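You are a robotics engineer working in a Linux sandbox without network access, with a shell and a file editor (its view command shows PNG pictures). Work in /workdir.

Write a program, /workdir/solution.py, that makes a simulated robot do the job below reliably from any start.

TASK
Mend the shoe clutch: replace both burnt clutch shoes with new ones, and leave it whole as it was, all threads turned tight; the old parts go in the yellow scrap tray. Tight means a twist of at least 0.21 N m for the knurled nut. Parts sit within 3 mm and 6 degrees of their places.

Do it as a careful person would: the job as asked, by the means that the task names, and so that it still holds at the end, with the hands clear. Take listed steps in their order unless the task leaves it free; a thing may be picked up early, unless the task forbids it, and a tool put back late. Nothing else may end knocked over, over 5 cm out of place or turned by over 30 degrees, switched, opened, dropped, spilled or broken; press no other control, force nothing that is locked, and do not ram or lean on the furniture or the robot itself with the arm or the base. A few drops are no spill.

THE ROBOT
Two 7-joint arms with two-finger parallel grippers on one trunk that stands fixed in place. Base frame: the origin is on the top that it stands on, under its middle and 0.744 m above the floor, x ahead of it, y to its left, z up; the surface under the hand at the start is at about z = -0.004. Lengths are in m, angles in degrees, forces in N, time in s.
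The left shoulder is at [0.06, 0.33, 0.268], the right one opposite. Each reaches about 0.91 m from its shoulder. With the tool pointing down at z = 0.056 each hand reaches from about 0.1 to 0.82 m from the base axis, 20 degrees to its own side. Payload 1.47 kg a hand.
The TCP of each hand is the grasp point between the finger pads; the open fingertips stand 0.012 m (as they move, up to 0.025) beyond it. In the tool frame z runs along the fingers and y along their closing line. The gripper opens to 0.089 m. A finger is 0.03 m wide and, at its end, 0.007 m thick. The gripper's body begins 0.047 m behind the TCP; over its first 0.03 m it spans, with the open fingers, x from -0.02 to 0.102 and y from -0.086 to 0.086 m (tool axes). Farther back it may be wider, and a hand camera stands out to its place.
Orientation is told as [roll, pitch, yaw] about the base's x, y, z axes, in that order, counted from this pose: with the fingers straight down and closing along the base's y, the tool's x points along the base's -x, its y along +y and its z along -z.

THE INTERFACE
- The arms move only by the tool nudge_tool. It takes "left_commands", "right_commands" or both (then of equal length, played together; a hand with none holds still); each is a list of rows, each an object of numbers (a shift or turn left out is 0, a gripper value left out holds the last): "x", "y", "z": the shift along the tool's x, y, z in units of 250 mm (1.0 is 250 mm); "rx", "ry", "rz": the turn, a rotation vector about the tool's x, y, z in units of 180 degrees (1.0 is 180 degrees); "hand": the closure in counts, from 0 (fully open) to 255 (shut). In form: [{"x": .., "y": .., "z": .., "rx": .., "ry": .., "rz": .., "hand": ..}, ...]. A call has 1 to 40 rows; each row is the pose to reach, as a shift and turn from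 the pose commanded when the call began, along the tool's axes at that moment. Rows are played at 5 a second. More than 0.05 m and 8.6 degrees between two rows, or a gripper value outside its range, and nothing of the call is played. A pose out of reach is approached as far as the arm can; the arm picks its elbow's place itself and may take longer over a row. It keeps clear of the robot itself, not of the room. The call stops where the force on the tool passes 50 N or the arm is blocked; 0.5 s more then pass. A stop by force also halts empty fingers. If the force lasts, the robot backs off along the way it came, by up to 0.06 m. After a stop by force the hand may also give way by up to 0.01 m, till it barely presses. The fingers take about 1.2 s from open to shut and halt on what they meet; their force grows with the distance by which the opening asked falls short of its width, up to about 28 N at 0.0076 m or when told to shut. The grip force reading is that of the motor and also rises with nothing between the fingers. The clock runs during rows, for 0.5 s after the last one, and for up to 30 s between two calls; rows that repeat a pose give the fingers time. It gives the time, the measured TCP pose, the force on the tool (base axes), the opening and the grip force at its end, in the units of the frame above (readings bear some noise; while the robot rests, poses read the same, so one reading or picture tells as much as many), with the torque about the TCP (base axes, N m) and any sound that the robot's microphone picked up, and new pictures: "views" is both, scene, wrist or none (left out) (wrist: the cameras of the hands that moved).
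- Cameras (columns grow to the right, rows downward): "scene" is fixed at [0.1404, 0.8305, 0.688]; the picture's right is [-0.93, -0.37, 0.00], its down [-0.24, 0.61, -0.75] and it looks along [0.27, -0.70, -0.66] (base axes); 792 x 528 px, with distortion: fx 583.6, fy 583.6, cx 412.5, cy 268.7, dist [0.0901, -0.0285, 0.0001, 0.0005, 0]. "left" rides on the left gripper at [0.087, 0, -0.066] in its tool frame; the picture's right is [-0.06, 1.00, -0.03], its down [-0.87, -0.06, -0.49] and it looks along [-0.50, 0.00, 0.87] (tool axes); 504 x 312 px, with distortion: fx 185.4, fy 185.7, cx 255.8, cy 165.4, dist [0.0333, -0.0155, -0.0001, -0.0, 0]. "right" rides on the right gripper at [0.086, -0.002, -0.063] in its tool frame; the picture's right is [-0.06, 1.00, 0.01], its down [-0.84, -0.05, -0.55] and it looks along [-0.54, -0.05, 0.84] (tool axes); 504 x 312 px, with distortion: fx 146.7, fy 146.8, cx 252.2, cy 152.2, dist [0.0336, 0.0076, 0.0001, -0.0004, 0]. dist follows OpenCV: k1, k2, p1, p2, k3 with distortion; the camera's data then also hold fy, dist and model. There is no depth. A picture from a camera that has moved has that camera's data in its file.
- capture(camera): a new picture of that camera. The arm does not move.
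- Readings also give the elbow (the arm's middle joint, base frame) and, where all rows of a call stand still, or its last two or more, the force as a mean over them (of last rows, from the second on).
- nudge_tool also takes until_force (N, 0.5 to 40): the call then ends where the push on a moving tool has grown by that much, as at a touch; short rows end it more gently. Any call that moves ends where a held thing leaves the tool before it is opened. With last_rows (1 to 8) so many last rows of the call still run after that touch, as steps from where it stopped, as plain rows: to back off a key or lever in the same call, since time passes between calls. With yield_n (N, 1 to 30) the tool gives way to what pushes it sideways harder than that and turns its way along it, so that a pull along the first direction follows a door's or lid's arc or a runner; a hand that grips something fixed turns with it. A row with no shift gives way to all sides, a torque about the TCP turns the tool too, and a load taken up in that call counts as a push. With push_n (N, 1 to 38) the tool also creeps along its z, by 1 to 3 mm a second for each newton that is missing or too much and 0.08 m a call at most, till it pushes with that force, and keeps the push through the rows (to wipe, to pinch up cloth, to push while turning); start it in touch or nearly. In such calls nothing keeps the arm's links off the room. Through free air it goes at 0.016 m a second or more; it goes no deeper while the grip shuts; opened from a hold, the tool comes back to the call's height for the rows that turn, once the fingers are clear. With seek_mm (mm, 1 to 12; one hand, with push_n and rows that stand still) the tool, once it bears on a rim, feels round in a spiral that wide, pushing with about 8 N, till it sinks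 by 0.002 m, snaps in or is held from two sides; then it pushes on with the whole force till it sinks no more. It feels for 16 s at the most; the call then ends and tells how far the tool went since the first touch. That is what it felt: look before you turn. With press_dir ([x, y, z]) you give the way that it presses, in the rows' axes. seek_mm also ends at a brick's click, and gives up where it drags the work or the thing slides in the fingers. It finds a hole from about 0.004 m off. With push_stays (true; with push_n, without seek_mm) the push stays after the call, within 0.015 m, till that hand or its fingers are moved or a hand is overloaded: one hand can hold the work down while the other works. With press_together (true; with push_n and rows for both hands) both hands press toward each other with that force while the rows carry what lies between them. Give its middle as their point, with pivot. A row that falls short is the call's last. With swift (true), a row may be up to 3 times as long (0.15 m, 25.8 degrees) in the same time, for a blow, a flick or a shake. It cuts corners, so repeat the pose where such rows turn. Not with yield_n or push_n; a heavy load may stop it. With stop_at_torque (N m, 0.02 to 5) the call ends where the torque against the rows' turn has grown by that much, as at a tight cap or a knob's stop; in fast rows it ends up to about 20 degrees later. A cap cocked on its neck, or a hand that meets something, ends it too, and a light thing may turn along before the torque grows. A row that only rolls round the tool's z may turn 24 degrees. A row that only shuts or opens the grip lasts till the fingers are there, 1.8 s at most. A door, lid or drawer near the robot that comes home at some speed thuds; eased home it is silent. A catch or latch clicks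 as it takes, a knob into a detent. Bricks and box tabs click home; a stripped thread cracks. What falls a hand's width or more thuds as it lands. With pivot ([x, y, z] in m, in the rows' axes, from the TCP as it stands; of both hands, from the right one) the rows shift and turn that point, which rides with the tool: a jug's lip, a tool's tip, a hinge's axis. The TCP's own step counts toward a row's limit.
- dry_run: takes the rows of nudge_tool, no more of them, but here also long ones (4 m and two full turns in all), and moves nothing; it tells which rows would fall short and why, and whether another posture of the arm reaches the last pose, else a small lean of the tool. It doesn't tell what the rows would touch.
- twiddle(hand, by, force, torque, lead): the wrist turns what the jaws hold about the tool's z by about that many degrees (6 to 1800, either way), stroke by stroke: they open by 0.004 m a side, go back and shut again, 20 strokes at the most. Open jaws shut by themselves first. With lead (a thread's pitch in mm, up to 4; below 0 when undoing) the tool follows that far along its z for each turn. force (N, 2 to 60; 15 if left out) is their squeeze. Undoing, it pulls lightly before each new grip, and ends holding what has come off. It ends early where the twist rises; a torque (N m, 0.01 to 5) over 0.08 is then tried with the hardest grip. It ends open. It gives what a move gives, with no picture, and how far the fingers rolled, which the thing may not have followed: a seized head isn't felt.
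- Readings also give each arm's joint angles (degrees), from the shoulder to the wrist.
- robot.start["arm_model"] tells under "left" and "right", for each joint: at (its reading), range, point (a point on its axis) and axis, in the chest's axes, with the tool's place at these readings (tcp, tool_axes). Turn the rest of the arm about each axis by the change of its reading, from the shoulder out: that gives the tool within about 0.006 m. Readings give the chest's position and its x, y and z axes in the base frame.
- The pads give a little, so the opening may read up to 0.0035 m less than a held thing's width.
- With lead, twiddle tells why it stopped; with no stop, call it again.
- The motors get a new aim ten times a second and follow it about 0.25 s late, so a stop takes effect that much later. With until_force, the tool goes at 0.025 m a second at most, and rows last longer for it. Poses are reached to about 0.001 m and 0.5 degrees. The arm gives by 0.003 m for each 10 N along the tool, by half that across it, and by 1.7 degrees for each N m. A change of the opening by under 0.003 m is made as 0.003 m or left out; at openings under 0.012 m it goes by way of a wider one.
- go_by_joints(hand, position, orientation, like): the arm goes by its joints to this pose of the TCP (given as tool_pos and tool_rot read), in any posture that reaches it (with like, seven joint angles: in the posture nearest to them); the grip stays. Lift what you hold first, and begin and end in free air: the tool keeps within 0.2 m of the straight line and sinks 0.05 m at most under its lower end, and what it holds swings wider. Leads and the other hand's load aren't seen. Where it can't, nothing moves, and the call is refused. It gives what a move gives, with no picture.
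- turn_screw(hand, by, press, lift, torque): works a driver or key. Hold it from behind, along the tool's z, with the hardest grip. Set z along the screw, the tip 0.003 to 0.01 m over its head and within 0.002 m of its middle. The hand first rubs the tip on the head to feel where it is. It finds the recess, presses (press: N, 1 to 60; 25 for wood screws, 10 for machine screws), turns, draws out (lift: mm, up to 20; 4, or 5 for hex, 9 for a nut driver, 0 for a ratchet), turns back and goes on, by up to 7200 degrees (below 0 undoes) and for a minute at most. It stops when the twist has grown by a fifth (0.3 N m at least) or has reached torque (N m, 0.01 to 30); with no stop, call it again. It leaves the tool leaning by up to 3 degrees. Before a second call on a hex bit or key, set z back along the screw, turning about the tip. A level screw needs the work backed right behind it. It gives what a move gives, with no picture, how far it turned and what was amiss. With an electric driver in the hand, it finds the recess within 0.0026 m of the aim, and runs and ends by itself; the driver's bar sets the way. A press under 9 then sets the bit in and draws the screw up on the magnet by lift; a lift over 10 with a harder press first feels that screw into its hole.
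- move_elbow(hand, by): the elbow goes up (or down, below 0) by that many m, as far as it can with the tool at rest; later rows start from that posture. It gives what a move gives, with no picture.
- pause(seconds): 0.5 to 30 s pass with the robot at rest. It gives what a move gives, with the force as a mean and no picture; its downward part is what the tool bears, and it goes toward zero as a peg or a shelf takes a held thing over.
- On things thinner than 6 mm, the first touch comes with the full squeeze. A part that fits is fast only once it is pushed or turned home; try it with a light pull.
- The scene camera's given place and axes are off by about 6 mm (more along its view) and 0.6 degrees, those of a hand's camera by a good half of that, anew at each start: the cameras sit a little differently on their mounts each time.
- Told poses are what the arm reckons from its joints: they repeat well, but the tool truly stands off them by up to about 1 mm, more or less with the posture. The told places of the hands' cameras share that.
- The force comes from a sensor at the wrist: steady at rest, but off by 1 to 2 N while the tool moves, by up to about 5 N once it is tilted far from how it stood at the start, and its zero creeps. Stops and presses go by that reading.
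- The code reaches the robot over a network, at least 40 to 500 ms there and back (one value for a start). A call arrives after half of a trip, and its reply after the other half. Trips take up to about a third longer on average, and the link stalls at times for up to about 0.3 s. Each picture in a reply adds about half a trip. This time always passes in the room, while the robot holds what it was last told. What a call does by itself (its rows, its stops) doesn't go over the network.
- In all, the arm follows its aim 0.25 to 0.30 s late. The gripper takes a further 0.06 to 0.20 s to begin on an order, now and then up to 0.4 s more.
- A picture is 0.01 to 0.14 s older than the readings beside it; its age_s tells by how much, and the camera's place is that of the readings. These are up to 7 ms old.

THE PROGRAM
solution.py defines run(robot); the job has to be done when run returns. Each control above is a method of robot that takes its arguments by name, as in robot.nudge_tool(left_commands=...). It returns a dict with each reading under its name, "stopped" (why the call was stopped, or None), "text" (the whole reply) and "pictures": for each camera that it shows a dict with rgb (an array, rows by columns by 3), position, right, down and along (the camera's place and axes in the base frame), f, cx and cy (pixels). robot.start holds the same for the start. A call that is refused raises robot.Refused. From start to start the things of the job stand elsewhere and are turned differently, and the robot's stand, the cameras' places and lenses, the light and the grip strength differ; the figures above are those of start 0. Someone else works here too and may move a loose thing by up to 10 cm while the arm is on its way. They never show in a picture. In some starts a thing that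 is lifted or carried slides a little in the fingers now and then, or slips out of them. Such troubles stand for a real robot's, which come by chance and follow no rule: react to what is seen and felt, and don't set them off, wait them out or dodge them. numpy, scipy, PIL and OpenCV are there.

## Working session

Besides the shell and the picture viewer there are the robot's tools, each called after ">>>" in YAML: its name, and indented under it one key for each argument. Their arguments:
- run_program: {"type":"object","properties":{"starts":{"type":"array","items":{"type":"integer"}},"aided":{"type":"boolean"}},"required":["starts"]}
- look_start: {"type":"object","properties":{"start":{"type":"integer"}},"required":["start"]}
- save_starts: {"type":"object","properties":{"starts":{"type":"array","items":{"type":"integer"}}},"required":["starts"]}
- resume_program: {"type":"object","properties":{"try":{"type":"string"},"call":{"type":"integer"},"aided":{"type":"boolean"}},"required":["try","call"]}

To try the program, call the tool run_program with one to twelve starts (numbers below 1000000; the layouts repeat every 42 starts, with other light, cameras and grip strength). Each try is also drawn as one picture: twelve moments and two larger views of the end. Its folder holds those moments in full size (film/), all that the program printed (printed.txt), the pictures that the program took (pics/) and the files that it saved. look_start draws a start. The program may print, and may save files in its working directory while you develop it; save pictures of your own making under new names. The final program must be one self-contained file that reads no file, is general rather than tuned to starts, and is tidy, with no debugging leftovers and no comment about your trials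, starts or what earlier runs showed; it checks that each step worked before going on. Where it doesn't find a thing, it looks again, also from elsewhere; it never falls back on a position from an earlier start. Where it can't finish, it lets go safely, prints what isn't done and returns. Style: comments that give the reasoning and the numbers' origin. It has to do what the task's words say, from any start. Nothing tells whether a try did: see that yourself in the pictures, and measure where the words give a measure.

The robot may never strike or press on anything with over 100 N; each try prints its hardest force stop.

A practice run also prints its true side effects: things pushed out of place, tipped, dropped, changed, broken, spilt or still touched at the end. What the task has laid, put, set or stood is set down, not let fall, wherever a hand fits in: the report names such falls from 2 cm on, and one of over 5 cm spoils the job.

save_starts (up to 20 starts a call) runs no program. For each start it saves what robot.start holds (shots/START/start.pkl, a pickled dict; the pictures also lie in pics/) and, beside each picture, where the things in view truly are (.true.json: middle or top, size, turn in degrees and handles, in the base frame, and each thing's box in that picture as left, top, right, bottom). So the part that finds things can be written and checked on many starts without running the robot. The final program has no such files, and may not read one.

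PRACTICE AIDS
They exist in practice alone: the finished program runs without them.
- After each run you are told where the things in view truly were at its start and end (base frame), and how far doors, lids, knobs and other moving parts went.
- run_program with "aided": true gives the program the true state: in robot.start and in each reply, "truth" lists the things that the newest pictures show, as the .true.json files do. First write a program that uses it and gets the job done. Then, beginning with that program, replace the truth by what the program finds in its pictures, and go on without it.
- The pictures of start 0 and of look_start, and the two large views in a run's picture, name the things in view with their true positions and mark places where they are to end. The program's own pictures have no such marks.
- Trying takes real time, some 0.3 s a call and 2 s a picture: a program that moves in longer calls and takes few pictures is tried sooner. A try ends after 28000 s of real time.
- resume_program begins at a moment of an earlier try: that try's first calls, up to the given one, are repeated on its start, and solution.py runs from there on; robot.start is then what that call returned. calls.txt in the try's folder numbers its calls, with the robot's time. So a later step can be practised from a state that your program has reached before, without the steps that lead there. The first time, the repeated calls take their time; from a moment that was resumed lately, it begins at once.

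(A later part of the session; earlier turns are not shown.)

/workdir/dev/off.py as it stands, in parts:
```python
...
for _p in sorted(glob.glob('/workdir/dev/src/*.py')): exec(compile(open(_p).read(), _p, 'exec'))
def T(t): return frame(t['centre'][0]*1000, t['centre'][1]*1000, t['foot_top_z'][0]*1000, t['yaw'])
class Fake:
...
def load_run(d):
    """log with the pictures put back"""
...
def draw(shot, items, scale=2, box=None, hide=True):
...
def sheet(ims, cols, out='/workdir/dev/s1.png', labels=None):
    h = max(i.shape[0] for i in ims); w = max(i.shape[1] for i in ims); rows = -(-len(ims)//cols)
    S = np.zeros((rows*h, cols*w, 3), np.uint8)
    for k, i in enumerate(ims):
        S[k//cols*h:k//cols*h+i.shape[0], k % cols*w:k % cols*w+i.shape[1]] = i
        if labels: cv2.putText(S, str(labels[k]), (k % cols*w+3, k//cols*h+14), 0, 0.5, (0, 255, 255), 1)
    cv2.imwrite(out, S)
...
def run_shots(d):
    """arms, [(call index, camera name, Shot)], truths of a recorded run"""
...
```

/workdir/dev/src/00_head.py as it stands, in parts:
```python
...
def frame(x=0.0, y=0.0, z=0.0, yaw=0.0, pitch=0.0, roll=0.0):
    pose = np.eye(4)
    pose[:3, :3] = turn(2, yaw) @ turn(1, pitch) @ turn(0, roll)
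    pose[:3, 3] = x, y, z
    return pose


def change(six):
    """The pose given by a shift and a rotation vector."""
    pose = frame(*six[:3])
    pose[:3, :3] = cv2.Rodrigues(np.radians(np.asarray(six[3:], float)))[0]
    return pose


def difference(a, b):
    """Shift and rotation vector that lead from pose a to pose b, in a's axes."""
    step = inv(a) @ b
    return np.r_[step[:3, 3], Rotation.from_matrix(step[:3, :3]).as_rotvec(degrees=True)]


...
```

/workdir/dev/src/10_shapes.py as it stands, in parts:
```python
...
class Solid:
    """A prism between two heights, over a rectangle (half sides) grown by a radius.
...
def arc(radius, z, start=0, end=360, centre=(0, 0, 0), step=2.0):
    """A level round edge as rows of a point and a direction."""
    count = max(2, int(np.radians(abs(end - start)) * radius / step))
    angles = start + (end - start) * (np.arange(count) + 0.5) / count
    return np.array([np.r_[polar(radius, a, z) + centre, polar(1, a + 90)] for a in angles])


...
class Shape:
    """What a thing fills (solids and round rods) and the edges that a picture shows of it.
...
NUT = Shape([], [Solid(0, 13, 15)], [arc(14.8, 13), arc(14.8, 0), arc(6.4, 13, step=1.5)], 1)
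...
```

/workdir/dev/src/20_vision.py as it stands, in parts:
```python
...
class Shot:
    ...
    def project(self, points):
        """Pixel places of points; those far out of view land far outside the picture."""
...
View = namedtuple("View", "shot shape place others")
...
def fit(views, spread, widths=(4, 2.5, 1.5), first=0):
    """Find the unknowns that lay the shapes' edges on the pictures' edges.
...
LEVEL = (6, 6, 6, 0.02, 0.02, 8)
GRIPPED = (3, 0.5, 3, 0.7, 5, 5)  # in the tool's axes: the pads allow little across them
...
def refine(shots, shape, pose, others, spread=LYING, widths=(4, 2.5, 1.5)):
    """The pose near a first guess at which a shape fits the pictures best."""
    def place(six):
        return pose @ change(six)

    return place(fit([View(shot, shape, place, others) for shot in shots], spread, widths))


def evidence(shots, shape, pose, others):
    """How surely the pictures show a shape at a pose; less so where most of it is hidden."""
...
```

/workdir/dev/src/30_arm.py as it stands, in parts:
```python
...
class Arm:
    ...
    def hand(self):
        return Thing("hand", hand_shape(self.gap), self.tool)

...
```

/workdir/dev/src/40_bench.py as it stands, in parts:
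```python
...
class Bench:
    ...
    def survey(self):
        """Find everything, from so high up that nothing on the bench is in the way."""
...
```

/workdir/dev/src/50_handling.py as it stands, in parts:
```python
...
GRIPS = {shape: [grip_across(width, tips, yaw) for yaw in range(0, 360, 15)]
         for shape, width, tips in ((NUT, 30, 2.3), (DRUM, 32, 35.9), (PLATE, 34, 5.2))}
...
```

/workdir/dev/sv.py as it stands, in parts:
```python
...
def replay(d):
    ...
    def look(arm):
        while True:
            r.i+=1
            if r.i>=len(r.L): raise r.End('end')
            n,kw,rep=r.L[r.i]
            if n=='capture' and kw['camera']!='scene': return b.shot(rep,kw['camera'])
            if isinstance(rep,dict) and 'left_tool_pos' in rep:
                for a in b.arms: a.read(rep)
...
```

```bash
cd /workdir && cat runs/021_start1/notes.txt | cut -c1-220; ls runs/021_start1 runs/021_start1/pics; cat dev/kinsim.py dev/t.py
```

```text
[1] t=1.1   play left 2 [  0.     0.03 -15.     0.     0.     0.  ] None {} -> z 375.30 gap 88.90 F [0.  0.1 0. ] T -0.01 j7 146.70 
[3] t=3.1   play right 3 [  0.     0.07 -38.4    0.     0.     0.  ] None {} -> z 340.20 gap 88.90 F [-0.1  0.3  0. ] T 0.01 j7 -130.10 
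[30] t=62.0 REACH nut left cost 9.55 [279.12 164.18  79.6 ]
[31] t=67.1   play left 3 [0. 0. 0. 0. 0. 0.] 42 {} -> z 146.80 gap 41.60 F [0.1 0.1 0. ] T 0.00 j7 -139.60 
[33] t=69.1 realign left [ 0.19  0.3  -0.23] -0.08 -> [279.31 164.47  -3.93]
[33] t=69.1 track nut True [-0.6  -0.17  0.    0.  ] ev 0.68
[33] t=69.1 track new shoe False [-0.  0.  0.  0.] ev 0.13
[33] t=69.1 track new shoe False [-0.  0.  0. -0.] ev 0.00
[34] t=71.5   play left 2 [ 0.75  0.68  0.28  0.1  -0.1   0.28] None {} -> z 135.60 gap 41.60 F [0.1 0.  0.3] T 0.00 j7 -90.30 
[35] t=74.2   play left 9 [-0.11 -0.64 29.31  0.1  -0.1  -0.32] None {'until_force': 5} -> z 105.90 gap 41.60 F [0.  0.  0.2] T 0.00 j7 -89.60 
[36] t=76.2   play left 3 [0. 0. 0. 0. 0. 0.] 0 {} -> z 106.00 gap 29.70 F [ 1.  -0.8  0.1] T -0.00 j7 -89.20 
[36] t=76.2 reached True nut left cost 9.55 [279.04 163.88  79.37]
[37] t=79.4   play left 12 [   0.      0.     -2.61    0.      0.   -175.  ] 0 {} -> z 107.00 gap 29.00 F [ 1.8  2.4 -1.5] T 0.02 j7 66.90 
[38] t=80.8   play left 2 [ 0.04  0.01 -6.   -0.    0.   -0.  ] None {'until_force': 5} -> z 107.00 gap 29.00 F [-0.2  0.   0.4] T -0.02 j7 66.80 STOP
[39] t=85.7   play left 14 [  0.     0.     0.11   0.     0.   175.  ] 0 {} -> z 106.80 gap 29.70 F [0.1 0.1 0.3] T -0.03 j7 -88.50 
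[40] t=88.9   play left 12 [   0.      0.     -2.61    0.      0.   -175.  ] 0 {} -> z 107.50 gap 29.70 F [ 3.3  0.7 -4.5] T -0.03 j7 66.80 
[41] t=90.1   play left 2 [ 0.19  0.15  0.   -0.   -0.   -0.  ] None {} -> z 107.60 gap 29.70 F [ 2.4 -2.1 -5.6] T -0.00 j7 66.80 
[42] t=95.5   play left 14 [  0.    0.    0.1   0.    0.  175. ] 0 {} -> z 109.60 gap 30.10 F [-0.3  0.2  0.4] T -0.03 j7 -88.70 
[43] t=98.7   play left 12 [   0.      0.     -2.61    0.      0.   -175.  ] 0 {} -> z 110.30 gap 30.10 F [ 1.9 -1.3 -6.4] T 0.03 j7 66.90 
[44] t=103.6   play left 14 [  0.     0.     2.19   0.     0.   175.  ] 0 {} -> z 109.90 gap 30.10 F [0.1 0.1 0.2] T -0.03 j7 -88.40 
[45] t=106.8   play left 12 [   0.      0.     -2.61    0.      0.   -175.  ] 0 {} -> z 110.60 gap 30.10 F [ 0.8 -1.  -5.9] T 0.03 j7 66.60 
[46] t=112.2   play left 14 [  0.     0.     1.88   0.     0.   175.  ] 0 {} -> z 110.70 gap 30.10 F [ 1.  -0.8  0.3] T -0.01 j7 -88.30 
[47] t=115.4   play left 12 [   0.      0.     -2.61    0.      0.   -175.  ] 0 {} -> z 111.60 gap 29.70 F [ 3.1 -2.8 -4.6] T -0.02 j7 66.50 
[48] t=116.6   play left 2 [-0.01  0.22  0.    0.   -0.   -0.  ] None {} -> z 111.60 gap 29.70 F [ 3.  -2.9 -4.6] T -0.02 j7 66.50 
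[49] t=121.6   play left 14 [  0.     0.     2.28   0.     0.   175.  ] 0 {} -> z 111.10 gap 29.70 F [-1.2  0.8  0.3] T -0.01 j7 -88.60 
[50] t=124.9   play left 12 [   0.      0.     -2.61    0.      0.   -175.  ] 0 {} -> z 111.70 gap 29.00 F [ 0.9 -1.2 -6.3] T 0.03 j7 66.80 
[51] t=126.1   play left 2 [-0.01  0.22 -0.    0.    0.   -0.  ] None {} -> z 111.80 gap 29.00 F [ 0.8 -1.1 -6.3] T 0.03 j7 66.80 
[52] t=131.2   play left 14 [  0.     0.     1.87   0.     0.   175.  ] 0 {} -> z 111.90 gap 29.70 F [-1.8  1.3  0.2] T -0.03 j7 -88.60 
[53] t=134.5   play left 12 [   0.      0.     -2.61    0.      0.   -175.  ] 0 {} -> z 112.20 gap 29.70 F [ 0.7 -0.8 -6. ] T 0.03 j7 66.70 
[54] t=135.7   play left 2 [ 0.01  0.24  0.    0.   -0.   -0.  ] None {} -> z 112.20 gap 29.70 F [ 0.7 -0.6 -6.3] T 0.02 j7 66.70 
[55] t=140.8   play left 14 [  0.     0.     1.66   0.     0.   175.  ] 0 {} -> z 111.90 gap 29.70 F [-1.4  1.1  0.5] T -0.02 j7 -88.30 
[56] t=144.1   play left 12 [   0.      0.     -2.61    0.      0.   -175.  ] 0 {} -> z 112.60 gap 29.70 F [-0.2 -0.1 -6.6] T 0.02 j7 66.60 
[57] t=149.6   play left 14 [  0.     0.     1.45   0.     0.   175.  ] 0 {} -> z 113.30 gap 30.10 F [-1.8  1.5  0.3] T -0.02 j7 -88.70 
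[58] t=152.8   play left 12 [   0.      0.     -2.61    0.      0.   -175.  ] 0 {} -> z 114.00 gap 30.10 F [ 2.5  2.4 -5.7] T -0.01 j7 66.90 
[59] t=154.1   play left 2 [ 0.26  0.2   0.    0.   -0.   -0.  ] None {} -> z 114.00 gap 30.10 F [-2.5  0.7 -5.3] T 0.03 j7 66.50 
[60] t=159.6   play left 14 [  0.     0.     2.24   0.     0.   175.  ] 0 {} -> z 113.50 gap 30.10 F [-1.6  1.3  0.2] T -0.02 j7 -88.60 
[61] t=162.8   play left 12 [   0.      0.     -2.61    0.      0.   -175.  ] 0 {} -> z 113.90 gap 30.10 F [-3.1  0.5 -8.1] T -0.01 j7 66.60 
[62] t=168.2   play left 14 [  0.     0.     1.54   0.     0.   175.  ] 0 {} -> z 114.70 gap 29.70 F [-1.4  1.   0.3] T -0.02 j7 -88.50 
[63] t=171.4   play left 12 [   0.      0.     -2.61    0.      0.   -175.  ] 0 {} -> z 115.40 gap 29.70 F [-3.7  1.3 -5.8] T -0.03 j7 66.70 
[64] t=177.2   play left 14 [  0.     0.     2.43   0.     0.   175.  ] 0 {} -> z 115.30 gap 29.00 F [-2.4  1.2  1.7] T -0.00 j7 -88.50 
[65] t=180.4   play left 12 [   0.      0.     -2.61    0.      0.   -175.  ] 0 {} -> z 115.90 gap 29.00 F [-2.9  0.7 -4.9] T -0.02 j7 66.60 
[66] t=186.2   play left 14 [  0.     0.     2.32   0.     0.   175.  ] 0 {} -> z 115.70 gap 29.70 F [-1.3  0.7  0.5] T -0.02 j7 -87.90 
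[67] t=189.4   play left 12 [   0.      0.     -2.61    0.      0.   -175.  ] 0 {} -> z 118.10 gap 29.70 F [-0.2  0.3 -0.4] T -0.00 j7 66.60 
[68] t=190.6   play left 2 [ 0.02  0.01 -6.   -0.    0.    0.  ] None {'until_force': 5} -> z 123.80 gap 29.70 F [ 0.   0.  -0.5] T 0.00 j7 66.60 
[69] t=192.1   play left 3 [  0.04   0.02 -11.42  -0.     0.     0.  ] None {'until_force': 12} -> z 135.30 gap 29.70 F [ 0.2  0.  -0.3] T 0.00 j7 66.60 
[71] t=193.9 in hand nut [-3.85 -0.08  4.5   0.15  2.42 -0.16] ev 0.65 gap 29.70
[71] t=193.9 track tray False [-0.  0.  0.  0.] ev 0.35
[72] t=196.5   play left 2 [ 3.7  -0.01 -4.06 -0.36 -2.42  0.06] None {} -> z 89.70 gap 29.70 F [ 0.  -0.3 -0.3] T 0.00 j7 46.20 
[73] t=196.5 in hand nut [ 0.05 -0.06  0.49  0.07  0.28  0.28] ev 0.65 gap 29.70
[73] t=196.5 track tray False [-0.  0.  0.  0.] ev 0.17
[74] t=199.1   play left 2 [ 0.06 -0.47 -0.36  0.08 -0.31 -0.22] None {} -> z 89.60 gap 29.70 F [ 0.1 -0.2 -0.3] T 0.00 j7 46.20 
[74] t=199.1 BROUGHT [345.4  281.23  -3.93] -160.00
[75] t=204.0   play left 19 [ 3.13  0.23 65.71  0.08 -0.31 -0.22] None {'until_force': 5} -> z 26.10 gap 29.70 F [-0.3  0.   0.4] T -0.00 j7 43.90 STOP
[75] t=204.0 lower nut True [-0.56 -0.32 -1.73  0.04  0.13 -0.01]
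[76] t=205.8   play left 3 [0. 0. 0. 0. 0. 0.] 42 {} -> z 26.00 gap 41.60 F [-0.1  0.   0.1] T -0.00 j7 42.70 
[77] t=209.0   play left 12 [ -3.2    0.52 -59.09  -0.     0.    -0.  ] None {'until_force': 10} -> z 84.90 gap 41.60 F [-0.1 -0.1  0.3] T 0.00 j7 45.60 
[78] t=209.0 track nut True [-2.8  -1.16  0.    0.01] ev 0.86
[78] t=209.0 REACH drum left cost 9.41 [279.31 164.47  31.77]
[80] t=211.3 realign left [ 0.11 -0.24  0.1 ] -0.06 -> [279.42 164.23  -3.83]
[80] t=211.3 track drum True [-0.02 -0.01  0.    0.25] ev 0.86
[80] t=211.3 track nut True [ 0.08 -0.33  0.    0.01] ev 0.80
[80] t=211.3 track new shoe True [ 0.48 -0.58  0.    0.21] ev 0.88
[80] t=211.3 track new shoe True [ 0.47 -0.62  0.    0.05] ev 0.84
[81] t=213.1   play left 2 [ 0.14  0.67  0.3  -0.1  -0.4  -0.3 ] None {} -> z 168.60 gap 41.60 F [-0.1  0.   0.1] T 0.00 j7 25.40 
[82] t=217.7   play left 19 [ 0.64 -0.23 76.33 -0.1   0.3  -0.1 ] None {'until_force': 5} -> z 92.40 gap 41.60 F [-0.1 -0.2  0.4] T 0.00 j7 25.20 
[83] t=219.5   play left 3 [0. 0. 0. 0. 0. 0.] 0 {} -> z 92.50 gap 30.80 F [0.  0.2 0.3] T -0.00 j7 25.80 
[83] t=219.5 reached True drum left cost 9.41 [279.42 164.24  31.87]
[84] t=223.7   play left 16 [  0.    -0.13 -76.2   -0.     0.     0.  ] None {'until_force': 12} -> z 168.90 gap 30.80 F [ 0.1  0.  -4.2] T 0.00 j7 25.30 
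[86] t=225.8 in hand drum [ 0.15  0.33 -0.22  0.06 -0.29  0.42] ev 0.74 gap 30.80
[86] t=225.8 track nut True [-0.18  0.23  0.    0.01] ev 0.83
[86] t=225.8 track tray True [-131.57   13.16   -0.    -11.77] ev 0.47
[88] t=229.1 in hand drum [-0.57  0.13  0.37  0.03 -0.24  0.12] ev 0.72 gap 30.80
[88] t=229.1 track nut True [-0.06  0.23  0.    0.  ] ev 0.65
[88] t=229.1 track tray True [119.96  -4.75   0.   -78.65] ev 0.48
[90] t=232.2 in hand drum [ 0.79  0.17  0.25 -0.2   0.12  0.02] ev 0.76 gap 30.80
[90] t=232.2 track nut True [ 0.28 -0.27  0.    0.01] ev 0.83
[90] t=232.2 track tray True [ -28.26 -116.67    0.     78.52] ev 0.45
[92] t=235.3 in hand drum [-0.59 -0.25  0.02  0.29 -0.06  0.03] ev 0.72 gap 30.80
[92] t=235.3 track nut True [-0.52 -0.31  0.    0.  ] ev 0.64
[92] t=235.3 track tray True [120.17  -4.2    0.   -78.57] ev 0.47
[93] t=240.0   play left 12 [  0.    0.  -57.8   0.    0.    0. ] None {'until_force': 10} -> z 176.70 gap 30.80 F [ 0.3 -0.2 -4.2] T 0.00 j7 -0.60 
[93] t=240.0 cpu 29 s
runs/021_start1:
calls.txt
film
film.png
log.pkl
notes.txt
pics
printed.txt
solution.py

runs/021_start1/pics:
000_left.json
000_left.png
000_right.json
000_right.png
000_scene.json
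000_scene.png
002_left.json
002_left.png
004_right.json
004_right.png
005_scene.json
005_scene.png
008_right.json
008_right.png
011_right.json
011_right.png
015_left.json
015_left.png
017_left.json
017_left.png
019_left.json
019_left.png
022_right.json
022_right.png
027_right.json
027_right.png
031_right.json
031_right.png
035_left.json
035_left.png
038_left.json
038_left.png
042_left.json
042_left.png
094_left.json
094_left.png
096_left.json
096_left.png
102_left.json
102_left.png
104_left.json
104_left.png
111_left.json
111_left.png
114_left.json
114_left.png
116_left.json
116_left.png
118_left.json
118_left.png
"""a robot without physics or pictures, for checking the planning"""
from off import *
LAY = pickle.load(open('/workdir/dev/lay.pkl','rb'))
class Kin:
    class Refused(Exception): pass
    def __init__(s, n):
        s.start = start_of(n); s.r = {k: v for k, v in s.start.items() if k != 'pictures'}; s.calls = 0; s.deg = 0
        s.arms = {k: Arm(s, k) for k in ('left', 'right')}
    def put(s, side, q):
        tool = s.arms[side].skeleton(q)[0]
        s.r[side+'_joint angles'] = q; s.r[side+'_tool_pos'] = tool[:3, 3]/1000
        s.r[side+'_tool_rot'] = Rotation.from_matrix((tool@DOWN)[:3, :3]).as_euler('xyz', degrees=True)
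        s.arms[side].read(s.r); return dict(s.r)
    def go_by_joints(s, hand, position, orientation, like):
        s.calls += 1; s.deg += np.abs(np.array(like)-s.r[hand+'_joint angles']).max(); return s.put(hand, np.array(like))
    def nudge_tool(s, **kw):
        side = 'left' if 'left_commands' in kw else 'right'; c = kw[side+'_commands'][-1]; a = s.arms[side]
        if 'hand' in c: s.r[side+'_finger_gap'] = max(.0889*(1-c['hand']/255), getattr(s,'width',0)/1000*(c['hand']==255))
        six = np.array([c[k] for k in ('x','y','z','rx','ry','rz')])*[250,250,250,180,180,180]
        q = a.postures(a.tool@change(six), np.arange(-175,175,.5)); want = a.joints.copy(); want[6] += six[5]*a.signs[6]
        return s.put(side, q[np.nan_to_num(norm(q-want,axis=1),nan=1e9).argmin()])
def setup(n, cls=Bench):
    k = Kin(n); b = cls(k); base, rel = LAY[n]; b.level = base[2,3]
    for a in b.arms: a.glide(raised(a.tool, max(HIGH - a.tool[2, 3], 15))); a.aside = a.joints
    b.base = b.add('base', BASE, base); b.drum = b.add('drum', DRUM, raised(base, DRUM_SEAT)); b.nut = b.add('nut', NUT, raised(base, NUT_SEAT))
    def rest():
        for nm, p, size in rel.values():
            if nm == 'leaflet': b.add(nm, LEAFLET, base@p)
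            elif 'tray' in nm: b.tray = b.add('tray', TRAY, base@p)
            elif 'shoe' in nm: b.spares.append(b.add('new shoe', NEW_SHOE, base@p))
            else: b.add(nm, Shape([Solid(0, size[2]*1000+10, 10, half=(size[0]*500, size[1]*500))]), base@p)
        if n % 42 == 23: b.add('leaflet', LEAFLET, frame(390,102,b.level,-109))
    return k, b, rest
"""whole job on the kinematic stand-in"""
from kinsim import *
import time, traceback
S_=lambda arm: type('S',(),dict(hand=arm.hand(), arm=arm))
class Sim(Repair):
    def look(s, arm): return S_(arm)
    def track(s,*a,**k): return True
    def take_stock(s,*a,**k): return False
    def realign(s,*a): pass
    def measure_in_hand(s,*a): pass
    def measure_clutch(s): pass
    def survey(s): pass
    def undo_nut(s):
        s.note_seat(s.nut); h,st=s.grip_nut(-1); s.o+='N%d '%st; s.undone=2300; s.lift(h,s.nut); s.put(h,lambda: s.free_spots(s.nut))
    def do_up_nut(s):
        s.move(s.nut,lambda:[s.seat_of(s.nut)@frame(z=8,yaw=y) for y in range(0,360,30)]); h,st=s.grip_nut(1); s.o+='N%d '%st
    def find_plate(s):
        s.look_closely(); s.hub=s.add('hub',HUB,s.base.pose@frame(yaw=30)); s.plate=s.add('side plate',PLATE,raised(s.hub.pose,PLATE_SEAT))
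    def find_burnt_shoes(s):
        s.look_closely(); P=[s.hub.pose @ frame(*polar(SHOE_MIDDLE, slot, HUB_TOP), slot) for slot in SLOTS]
        s.burnt=[s.add('burnt shoe',BURNT_SHOE,p) for p in P[:2]]; s.add('good',NEW_SHOE,P[2]); [s.note_seat(x) for x in s.burnt]
    def reach(s,h,t):
        s.robot.width=h.grip.width; s.o+='%s%s%.0f'%(t.name[0],h.arm.side[0].upper(),h.cost); return super().reach(h,t)
    def lower(s,arm,target,*a):
        s.o+='>%s '%('C' if s.at_clutch(target) else 'T' if apart(target,s.tray.pose)<40 else 'p'); arm.glide(target@inv(arm.in_hand)); return True
    def check_work(s): pass
for n in [int(a) for a in sys.argv[1:]]:
    t=time.time(); k,b,rest = setup(n,Sim); b.o=''
    b.add('wall', WALL, b.base.pose); [b.list_asides(a) for a in b.arms]; rest()
    try:
        for name,f in b.steps(): f()
    except Trouble as e: b.o+=' !!'+name+': '+str(e)
    print(n,b.o,'| %d calls %.0f deg %.0fs'%(k.calls,k.deg,time.time()-t),flush=True)
```

```bash
cd /workdir/dev && cat > a1.py <<'E'
from sv import *
r,b=replay('021_start1'); b.survey()
print([difference(np.eye(4),a.camera_error) for a in b.arms])
arms,shots,tr=run_shots('/workdir/runs/021_start1')
for a in b.arms: arms[a.side].camera_error=a.camera_error
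ims=[]
g=GRIPS[NUT][0]
for i,c,s in shots:
    if i in (71,73):
        tool=s.hand.pose; p=tool@inv(g.tool)
        u,v=s.project(p[None,:3,3])[0]
        box=(u-45,v-45,u+45,v+35)
        ims.append(draw(s,[],6,box))
        ims.append(draw(s,[(NUT,p,(0,255,0)),(s.hand.shape,tool,(255,255,0))],6,box))
        ims.append(draw(s,[(NUT,tool@change([-3.85,-.08,4.5,.15,2.42,-.16])@inv(g.tool),(0,0,255))],6,box))
sheet(ims,3)
E
python3 a1.py
```

```text
[array([ 1.72,  2.85, -8.78, -0.1 ,  0.28,  0.22]), array([-3.54, -0.58, -1.13,  0.  ,  0.24,  0.41])]
```

View /workdir/dev/s1.png

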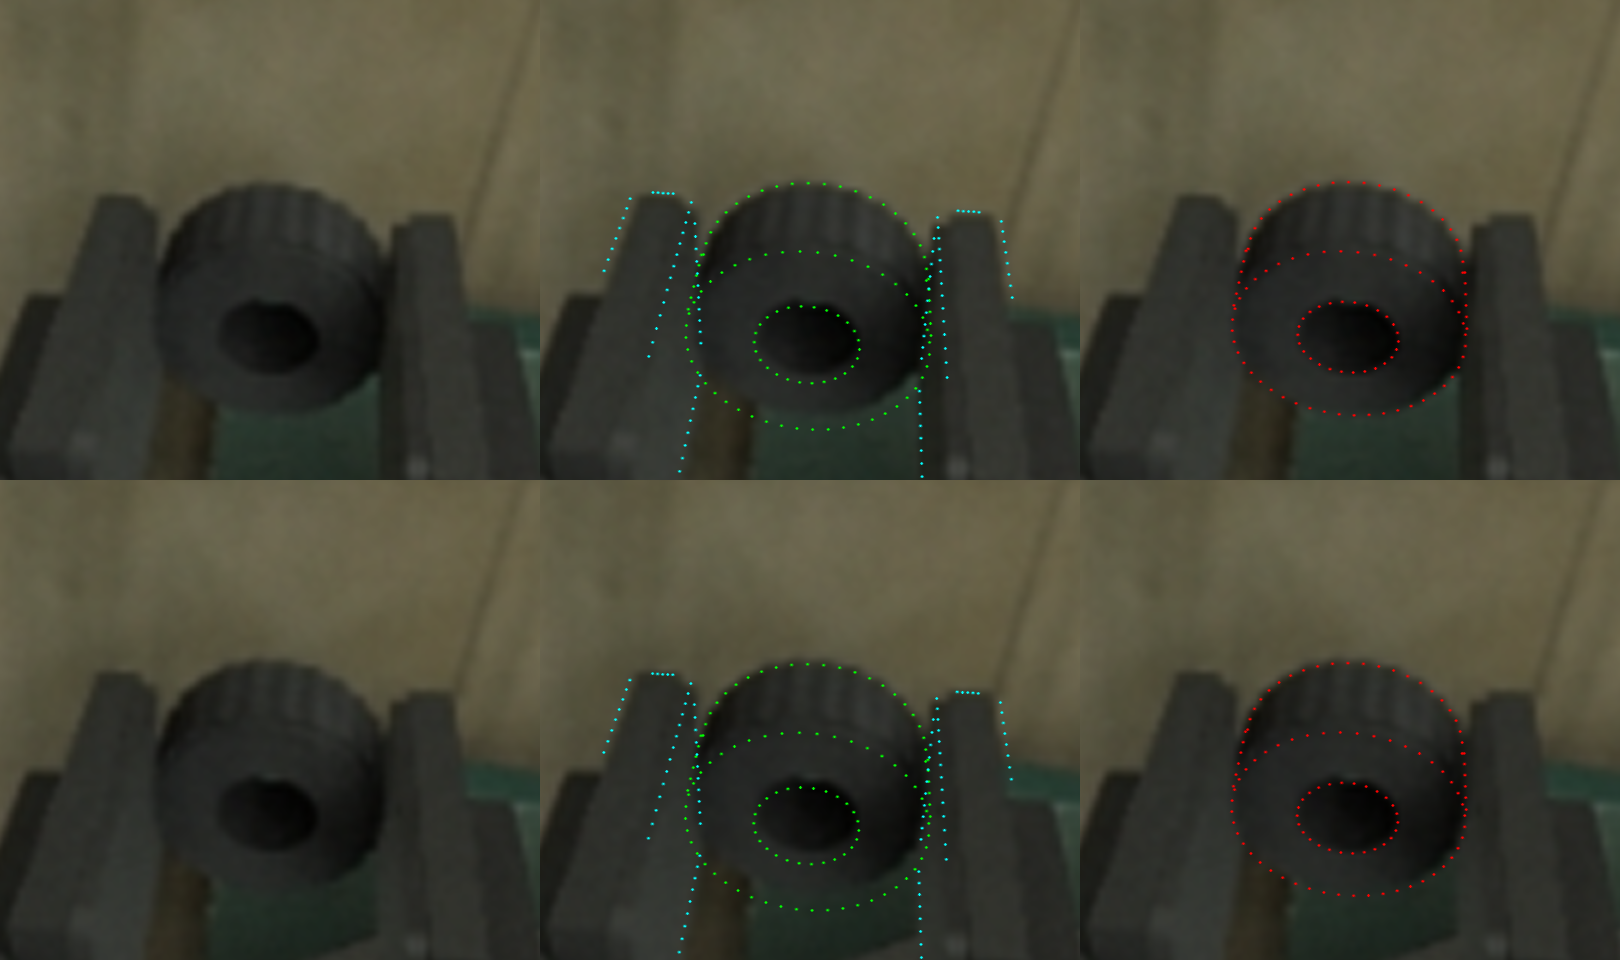

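```bash
cd /workdir/dev && cat > a1.py <<'E'
from sv import *
arms,shots,tr=run_shots('/workdir/runs/021_start1')
arms['left'].camera_error=change([ 1.72,  2.85, -8.78, -0.1 ,  0.28,  0.22]); arms['right'].camera_error=change([-3.54, -0.58, -1.13,  0.  ,  0.24,  0.41])
ims=[]
g=GRIPS[NUT][0]
print([(t['name'],t['centre'],t.get('size'),t['foot_top_z']) for t in tr if 'nut' in t['name']])
for i,c,s in shots:
    if i in (27,30,33,71,78):
        tool=s.hand.pose; p=tool@inv(g.tool) if i==71 else frame(279.3,164.3,79.4) if i<40 else frame(345.4,281.23,-3.93,-160)@frame(-2.8,-1.16)
        u,v=s.project(p[None,:3,3]+[0,0,6])[0]
        box=(u-28,v-28,u+28,v+28)
        im=draw(s,[],10,box); ims.append(np.clip((im/255.)**.6*400,0,255).astype(np.uint8))
sheet(ims,3)
E
python3 a1.py
```

```text
[('knurled nut', [0.28, 0.164, 0.112], [0.03, 0.029, 0.013], [0.106, 0.119]), ('knurled nut', [0.345, 0.281, 0.062], [0.03, 0.029, 0.013], [0.056, 0.069]), ('knurled nut', [0.348, 0.283, 0.003], [0.03, 0.029, 0.013], [-0.004, 0.009])]
```

View /workdir/dev/s1.png

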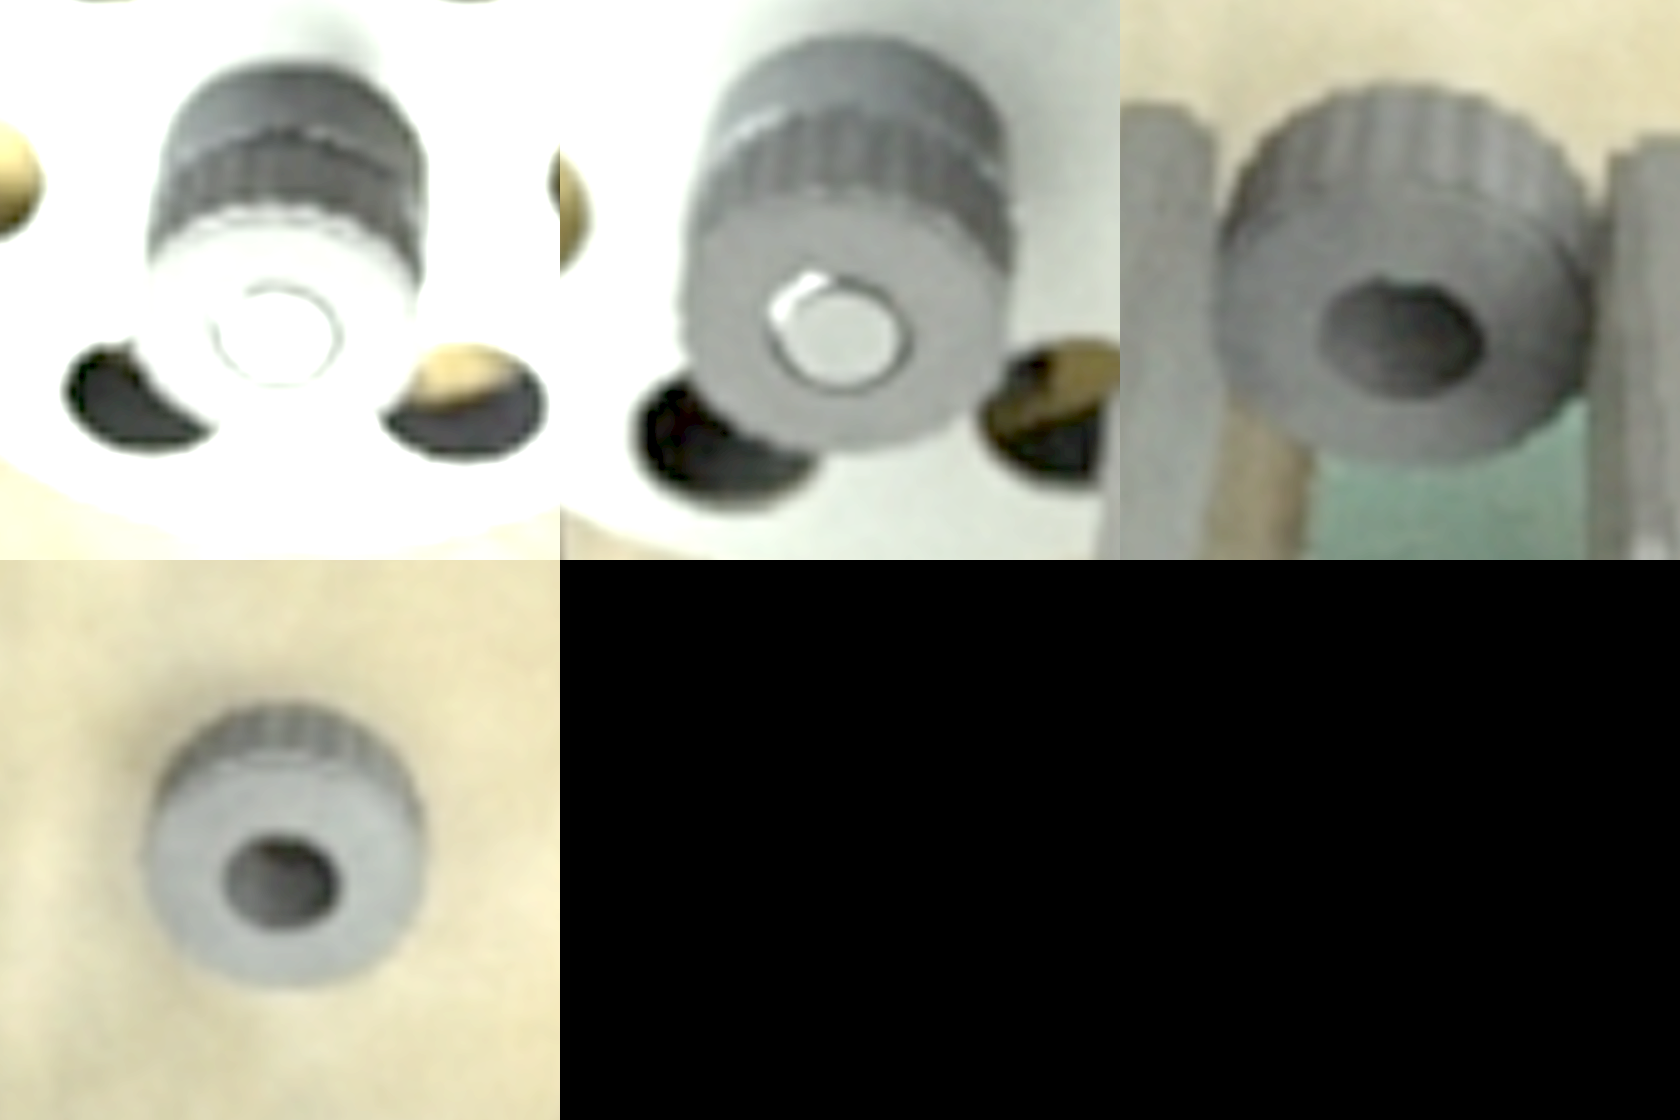

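```bash
cd /workdir/dev && cat > a2.py <<'E'
from sv import *
from scipy.optimize import least_squares
arms,shots,tr=run_shots('/workdir/runs/021_start1')
arms['left'].camera_error=change([ 1.72,  2.85, -8.78, -0.1 ,  0.28,  0.22]); arms['right'].camera_error=change([-3.54, -0.58, -1.13,  0.  ,  0.24,  0.41])
L=load_run('/workdir/runs/021_start1')
for i in (33,69,70,71,72,73,78,80,86):
    r=L[i][2]; print(i,L[i][0],r.get('left_tool_pos'),r.get('left_tool_rot'),[(t['centre'],t['foot_top_z']) for t in r.get('truth') or [] if 'nut' in t['name'] and 'centre' in t])
g=GRIPS[NUT][0]
S={i:s for i,c,s in shots}
for rt,rs,rb,zb,rh in ((14.8,15,14.8,0,6.4),(14,14.5,14.4,.8,6.2),(13.8,14.4,14.4,1,6.1),(13.6,14.3,14.3,1,6.1)):
    N=Shape([], [Solid(zb, 12, rs)], [arc(rt, 13), arc(rb, zb), arc(rh, 13, step=1.5)], 1)
    out=[]
    for i in (71,73):
        s=S[i]; tool=s.hand.pose
        place=lambda six: tool@change(six)@inv(g.tool)
        v=fit([View(s,N,place,[])],GRIPPED,(2.5,1.5,1.5,1.5)); out.append((v,round(float(evidence([s],N,place(v),[])),2)))
    for i in (78,80,86):
        s=S[i]; p=frame(345.4,281.23,-3.93,-160)@frame(-2.8,-1.16,0,160)
        q=refine([s],N,p,[],LEVEL); out.append((q[:3,3],round(float(evidence([s],N,q,[])),2)))
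    print(rt,rs,rb,zb,rh); [print('   ',*o) for o in out]
E
python3 a2.py
```

```text
33 capture None None [([0.28, 0.164, 0.086], [0.079, 0.092])]
69 nudge_tool [0.28, 0.1642, 0.1353] [0.1, 0.2, -131.3] [([0.28, 0.164, 0.112], [0.106, 0.119])]
70 go_by_joints [0.3457, 0.2814, 0.0855] [-0.2, 0.0, -140.1] [([0.345, 0.281, 0.062], [0.056, 0.069])]
71 capture None None [([0.345, 0.281, 0.062], [0.056, 0.069])]
72 nudge_tool [0.3488, 0.2833, 0.0897] [0.3, -2.4, -140.1] [([0.348, 0.282, 0.067], [0.059, 0.074])]
73 capture None None [([0.348, 0.282, 0.067], [0.06, 0.074])]
78 capture None None [([0.348, 0.283, 0.003], [-0.004, 0.009])]
80 capture None None [([0.348, 0.283, 0.003], [-0.004, 0.009])]
86 capture None None [([0.348, 0.283, 0.003], [-0.004, 0.009])]
14.8 15 14.8 0 6.4
    [-3.79 -0.09  4.33  0.19  2.37 -0.2 ] 0.65
    [-2.88 -0.18  4.16  0.11  1.91 -0.09] 0.64
    [346.1  282.1   -6.75] 0.86
    [347.43 285.68  -7.4 ] 0.8
    [346.55 282.41  -6.47] 0.82
14 14.5 14.4 0.8 6.2
    [-0.38  0.04  1.1   0.08  1.89 -0.06] 0.67
    [ 0.33 -0.    1.08  0.05  1.7  -0.03] 0.65
    [348.73 284.03  -1.61] 0.87
    [348.09 281.34  -0.01] 0.81
    [349.12 284.77  -0.16] 0.83
13.8 14.4 14.4 1 6.1
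    [ 0.35  0.06  0.49  0.06  1.39 -0.04] 0.66
    [ 1.13  0.03  0.38  0.03  1.17 -0.02] 0.65
    [349.13 284.35  -0.69] 0.87
    [348.22 280.6    1.39] 0.82
    [349.5  285.13   0.93] 0.82
13.6 14.3 14.3 1 6.1
    [ 0.89  0.09  0.05  0.06  0.98 -0.03] 0.66
    [ 1.65  0.05 -0.11  0.    1.   -0.  ] 0.65
    [349.57 284.7    0.28] 0.86
    [348.33 280.06   2.38] 0.8
    [349.96 285.53   2.1 ] 0.81
```

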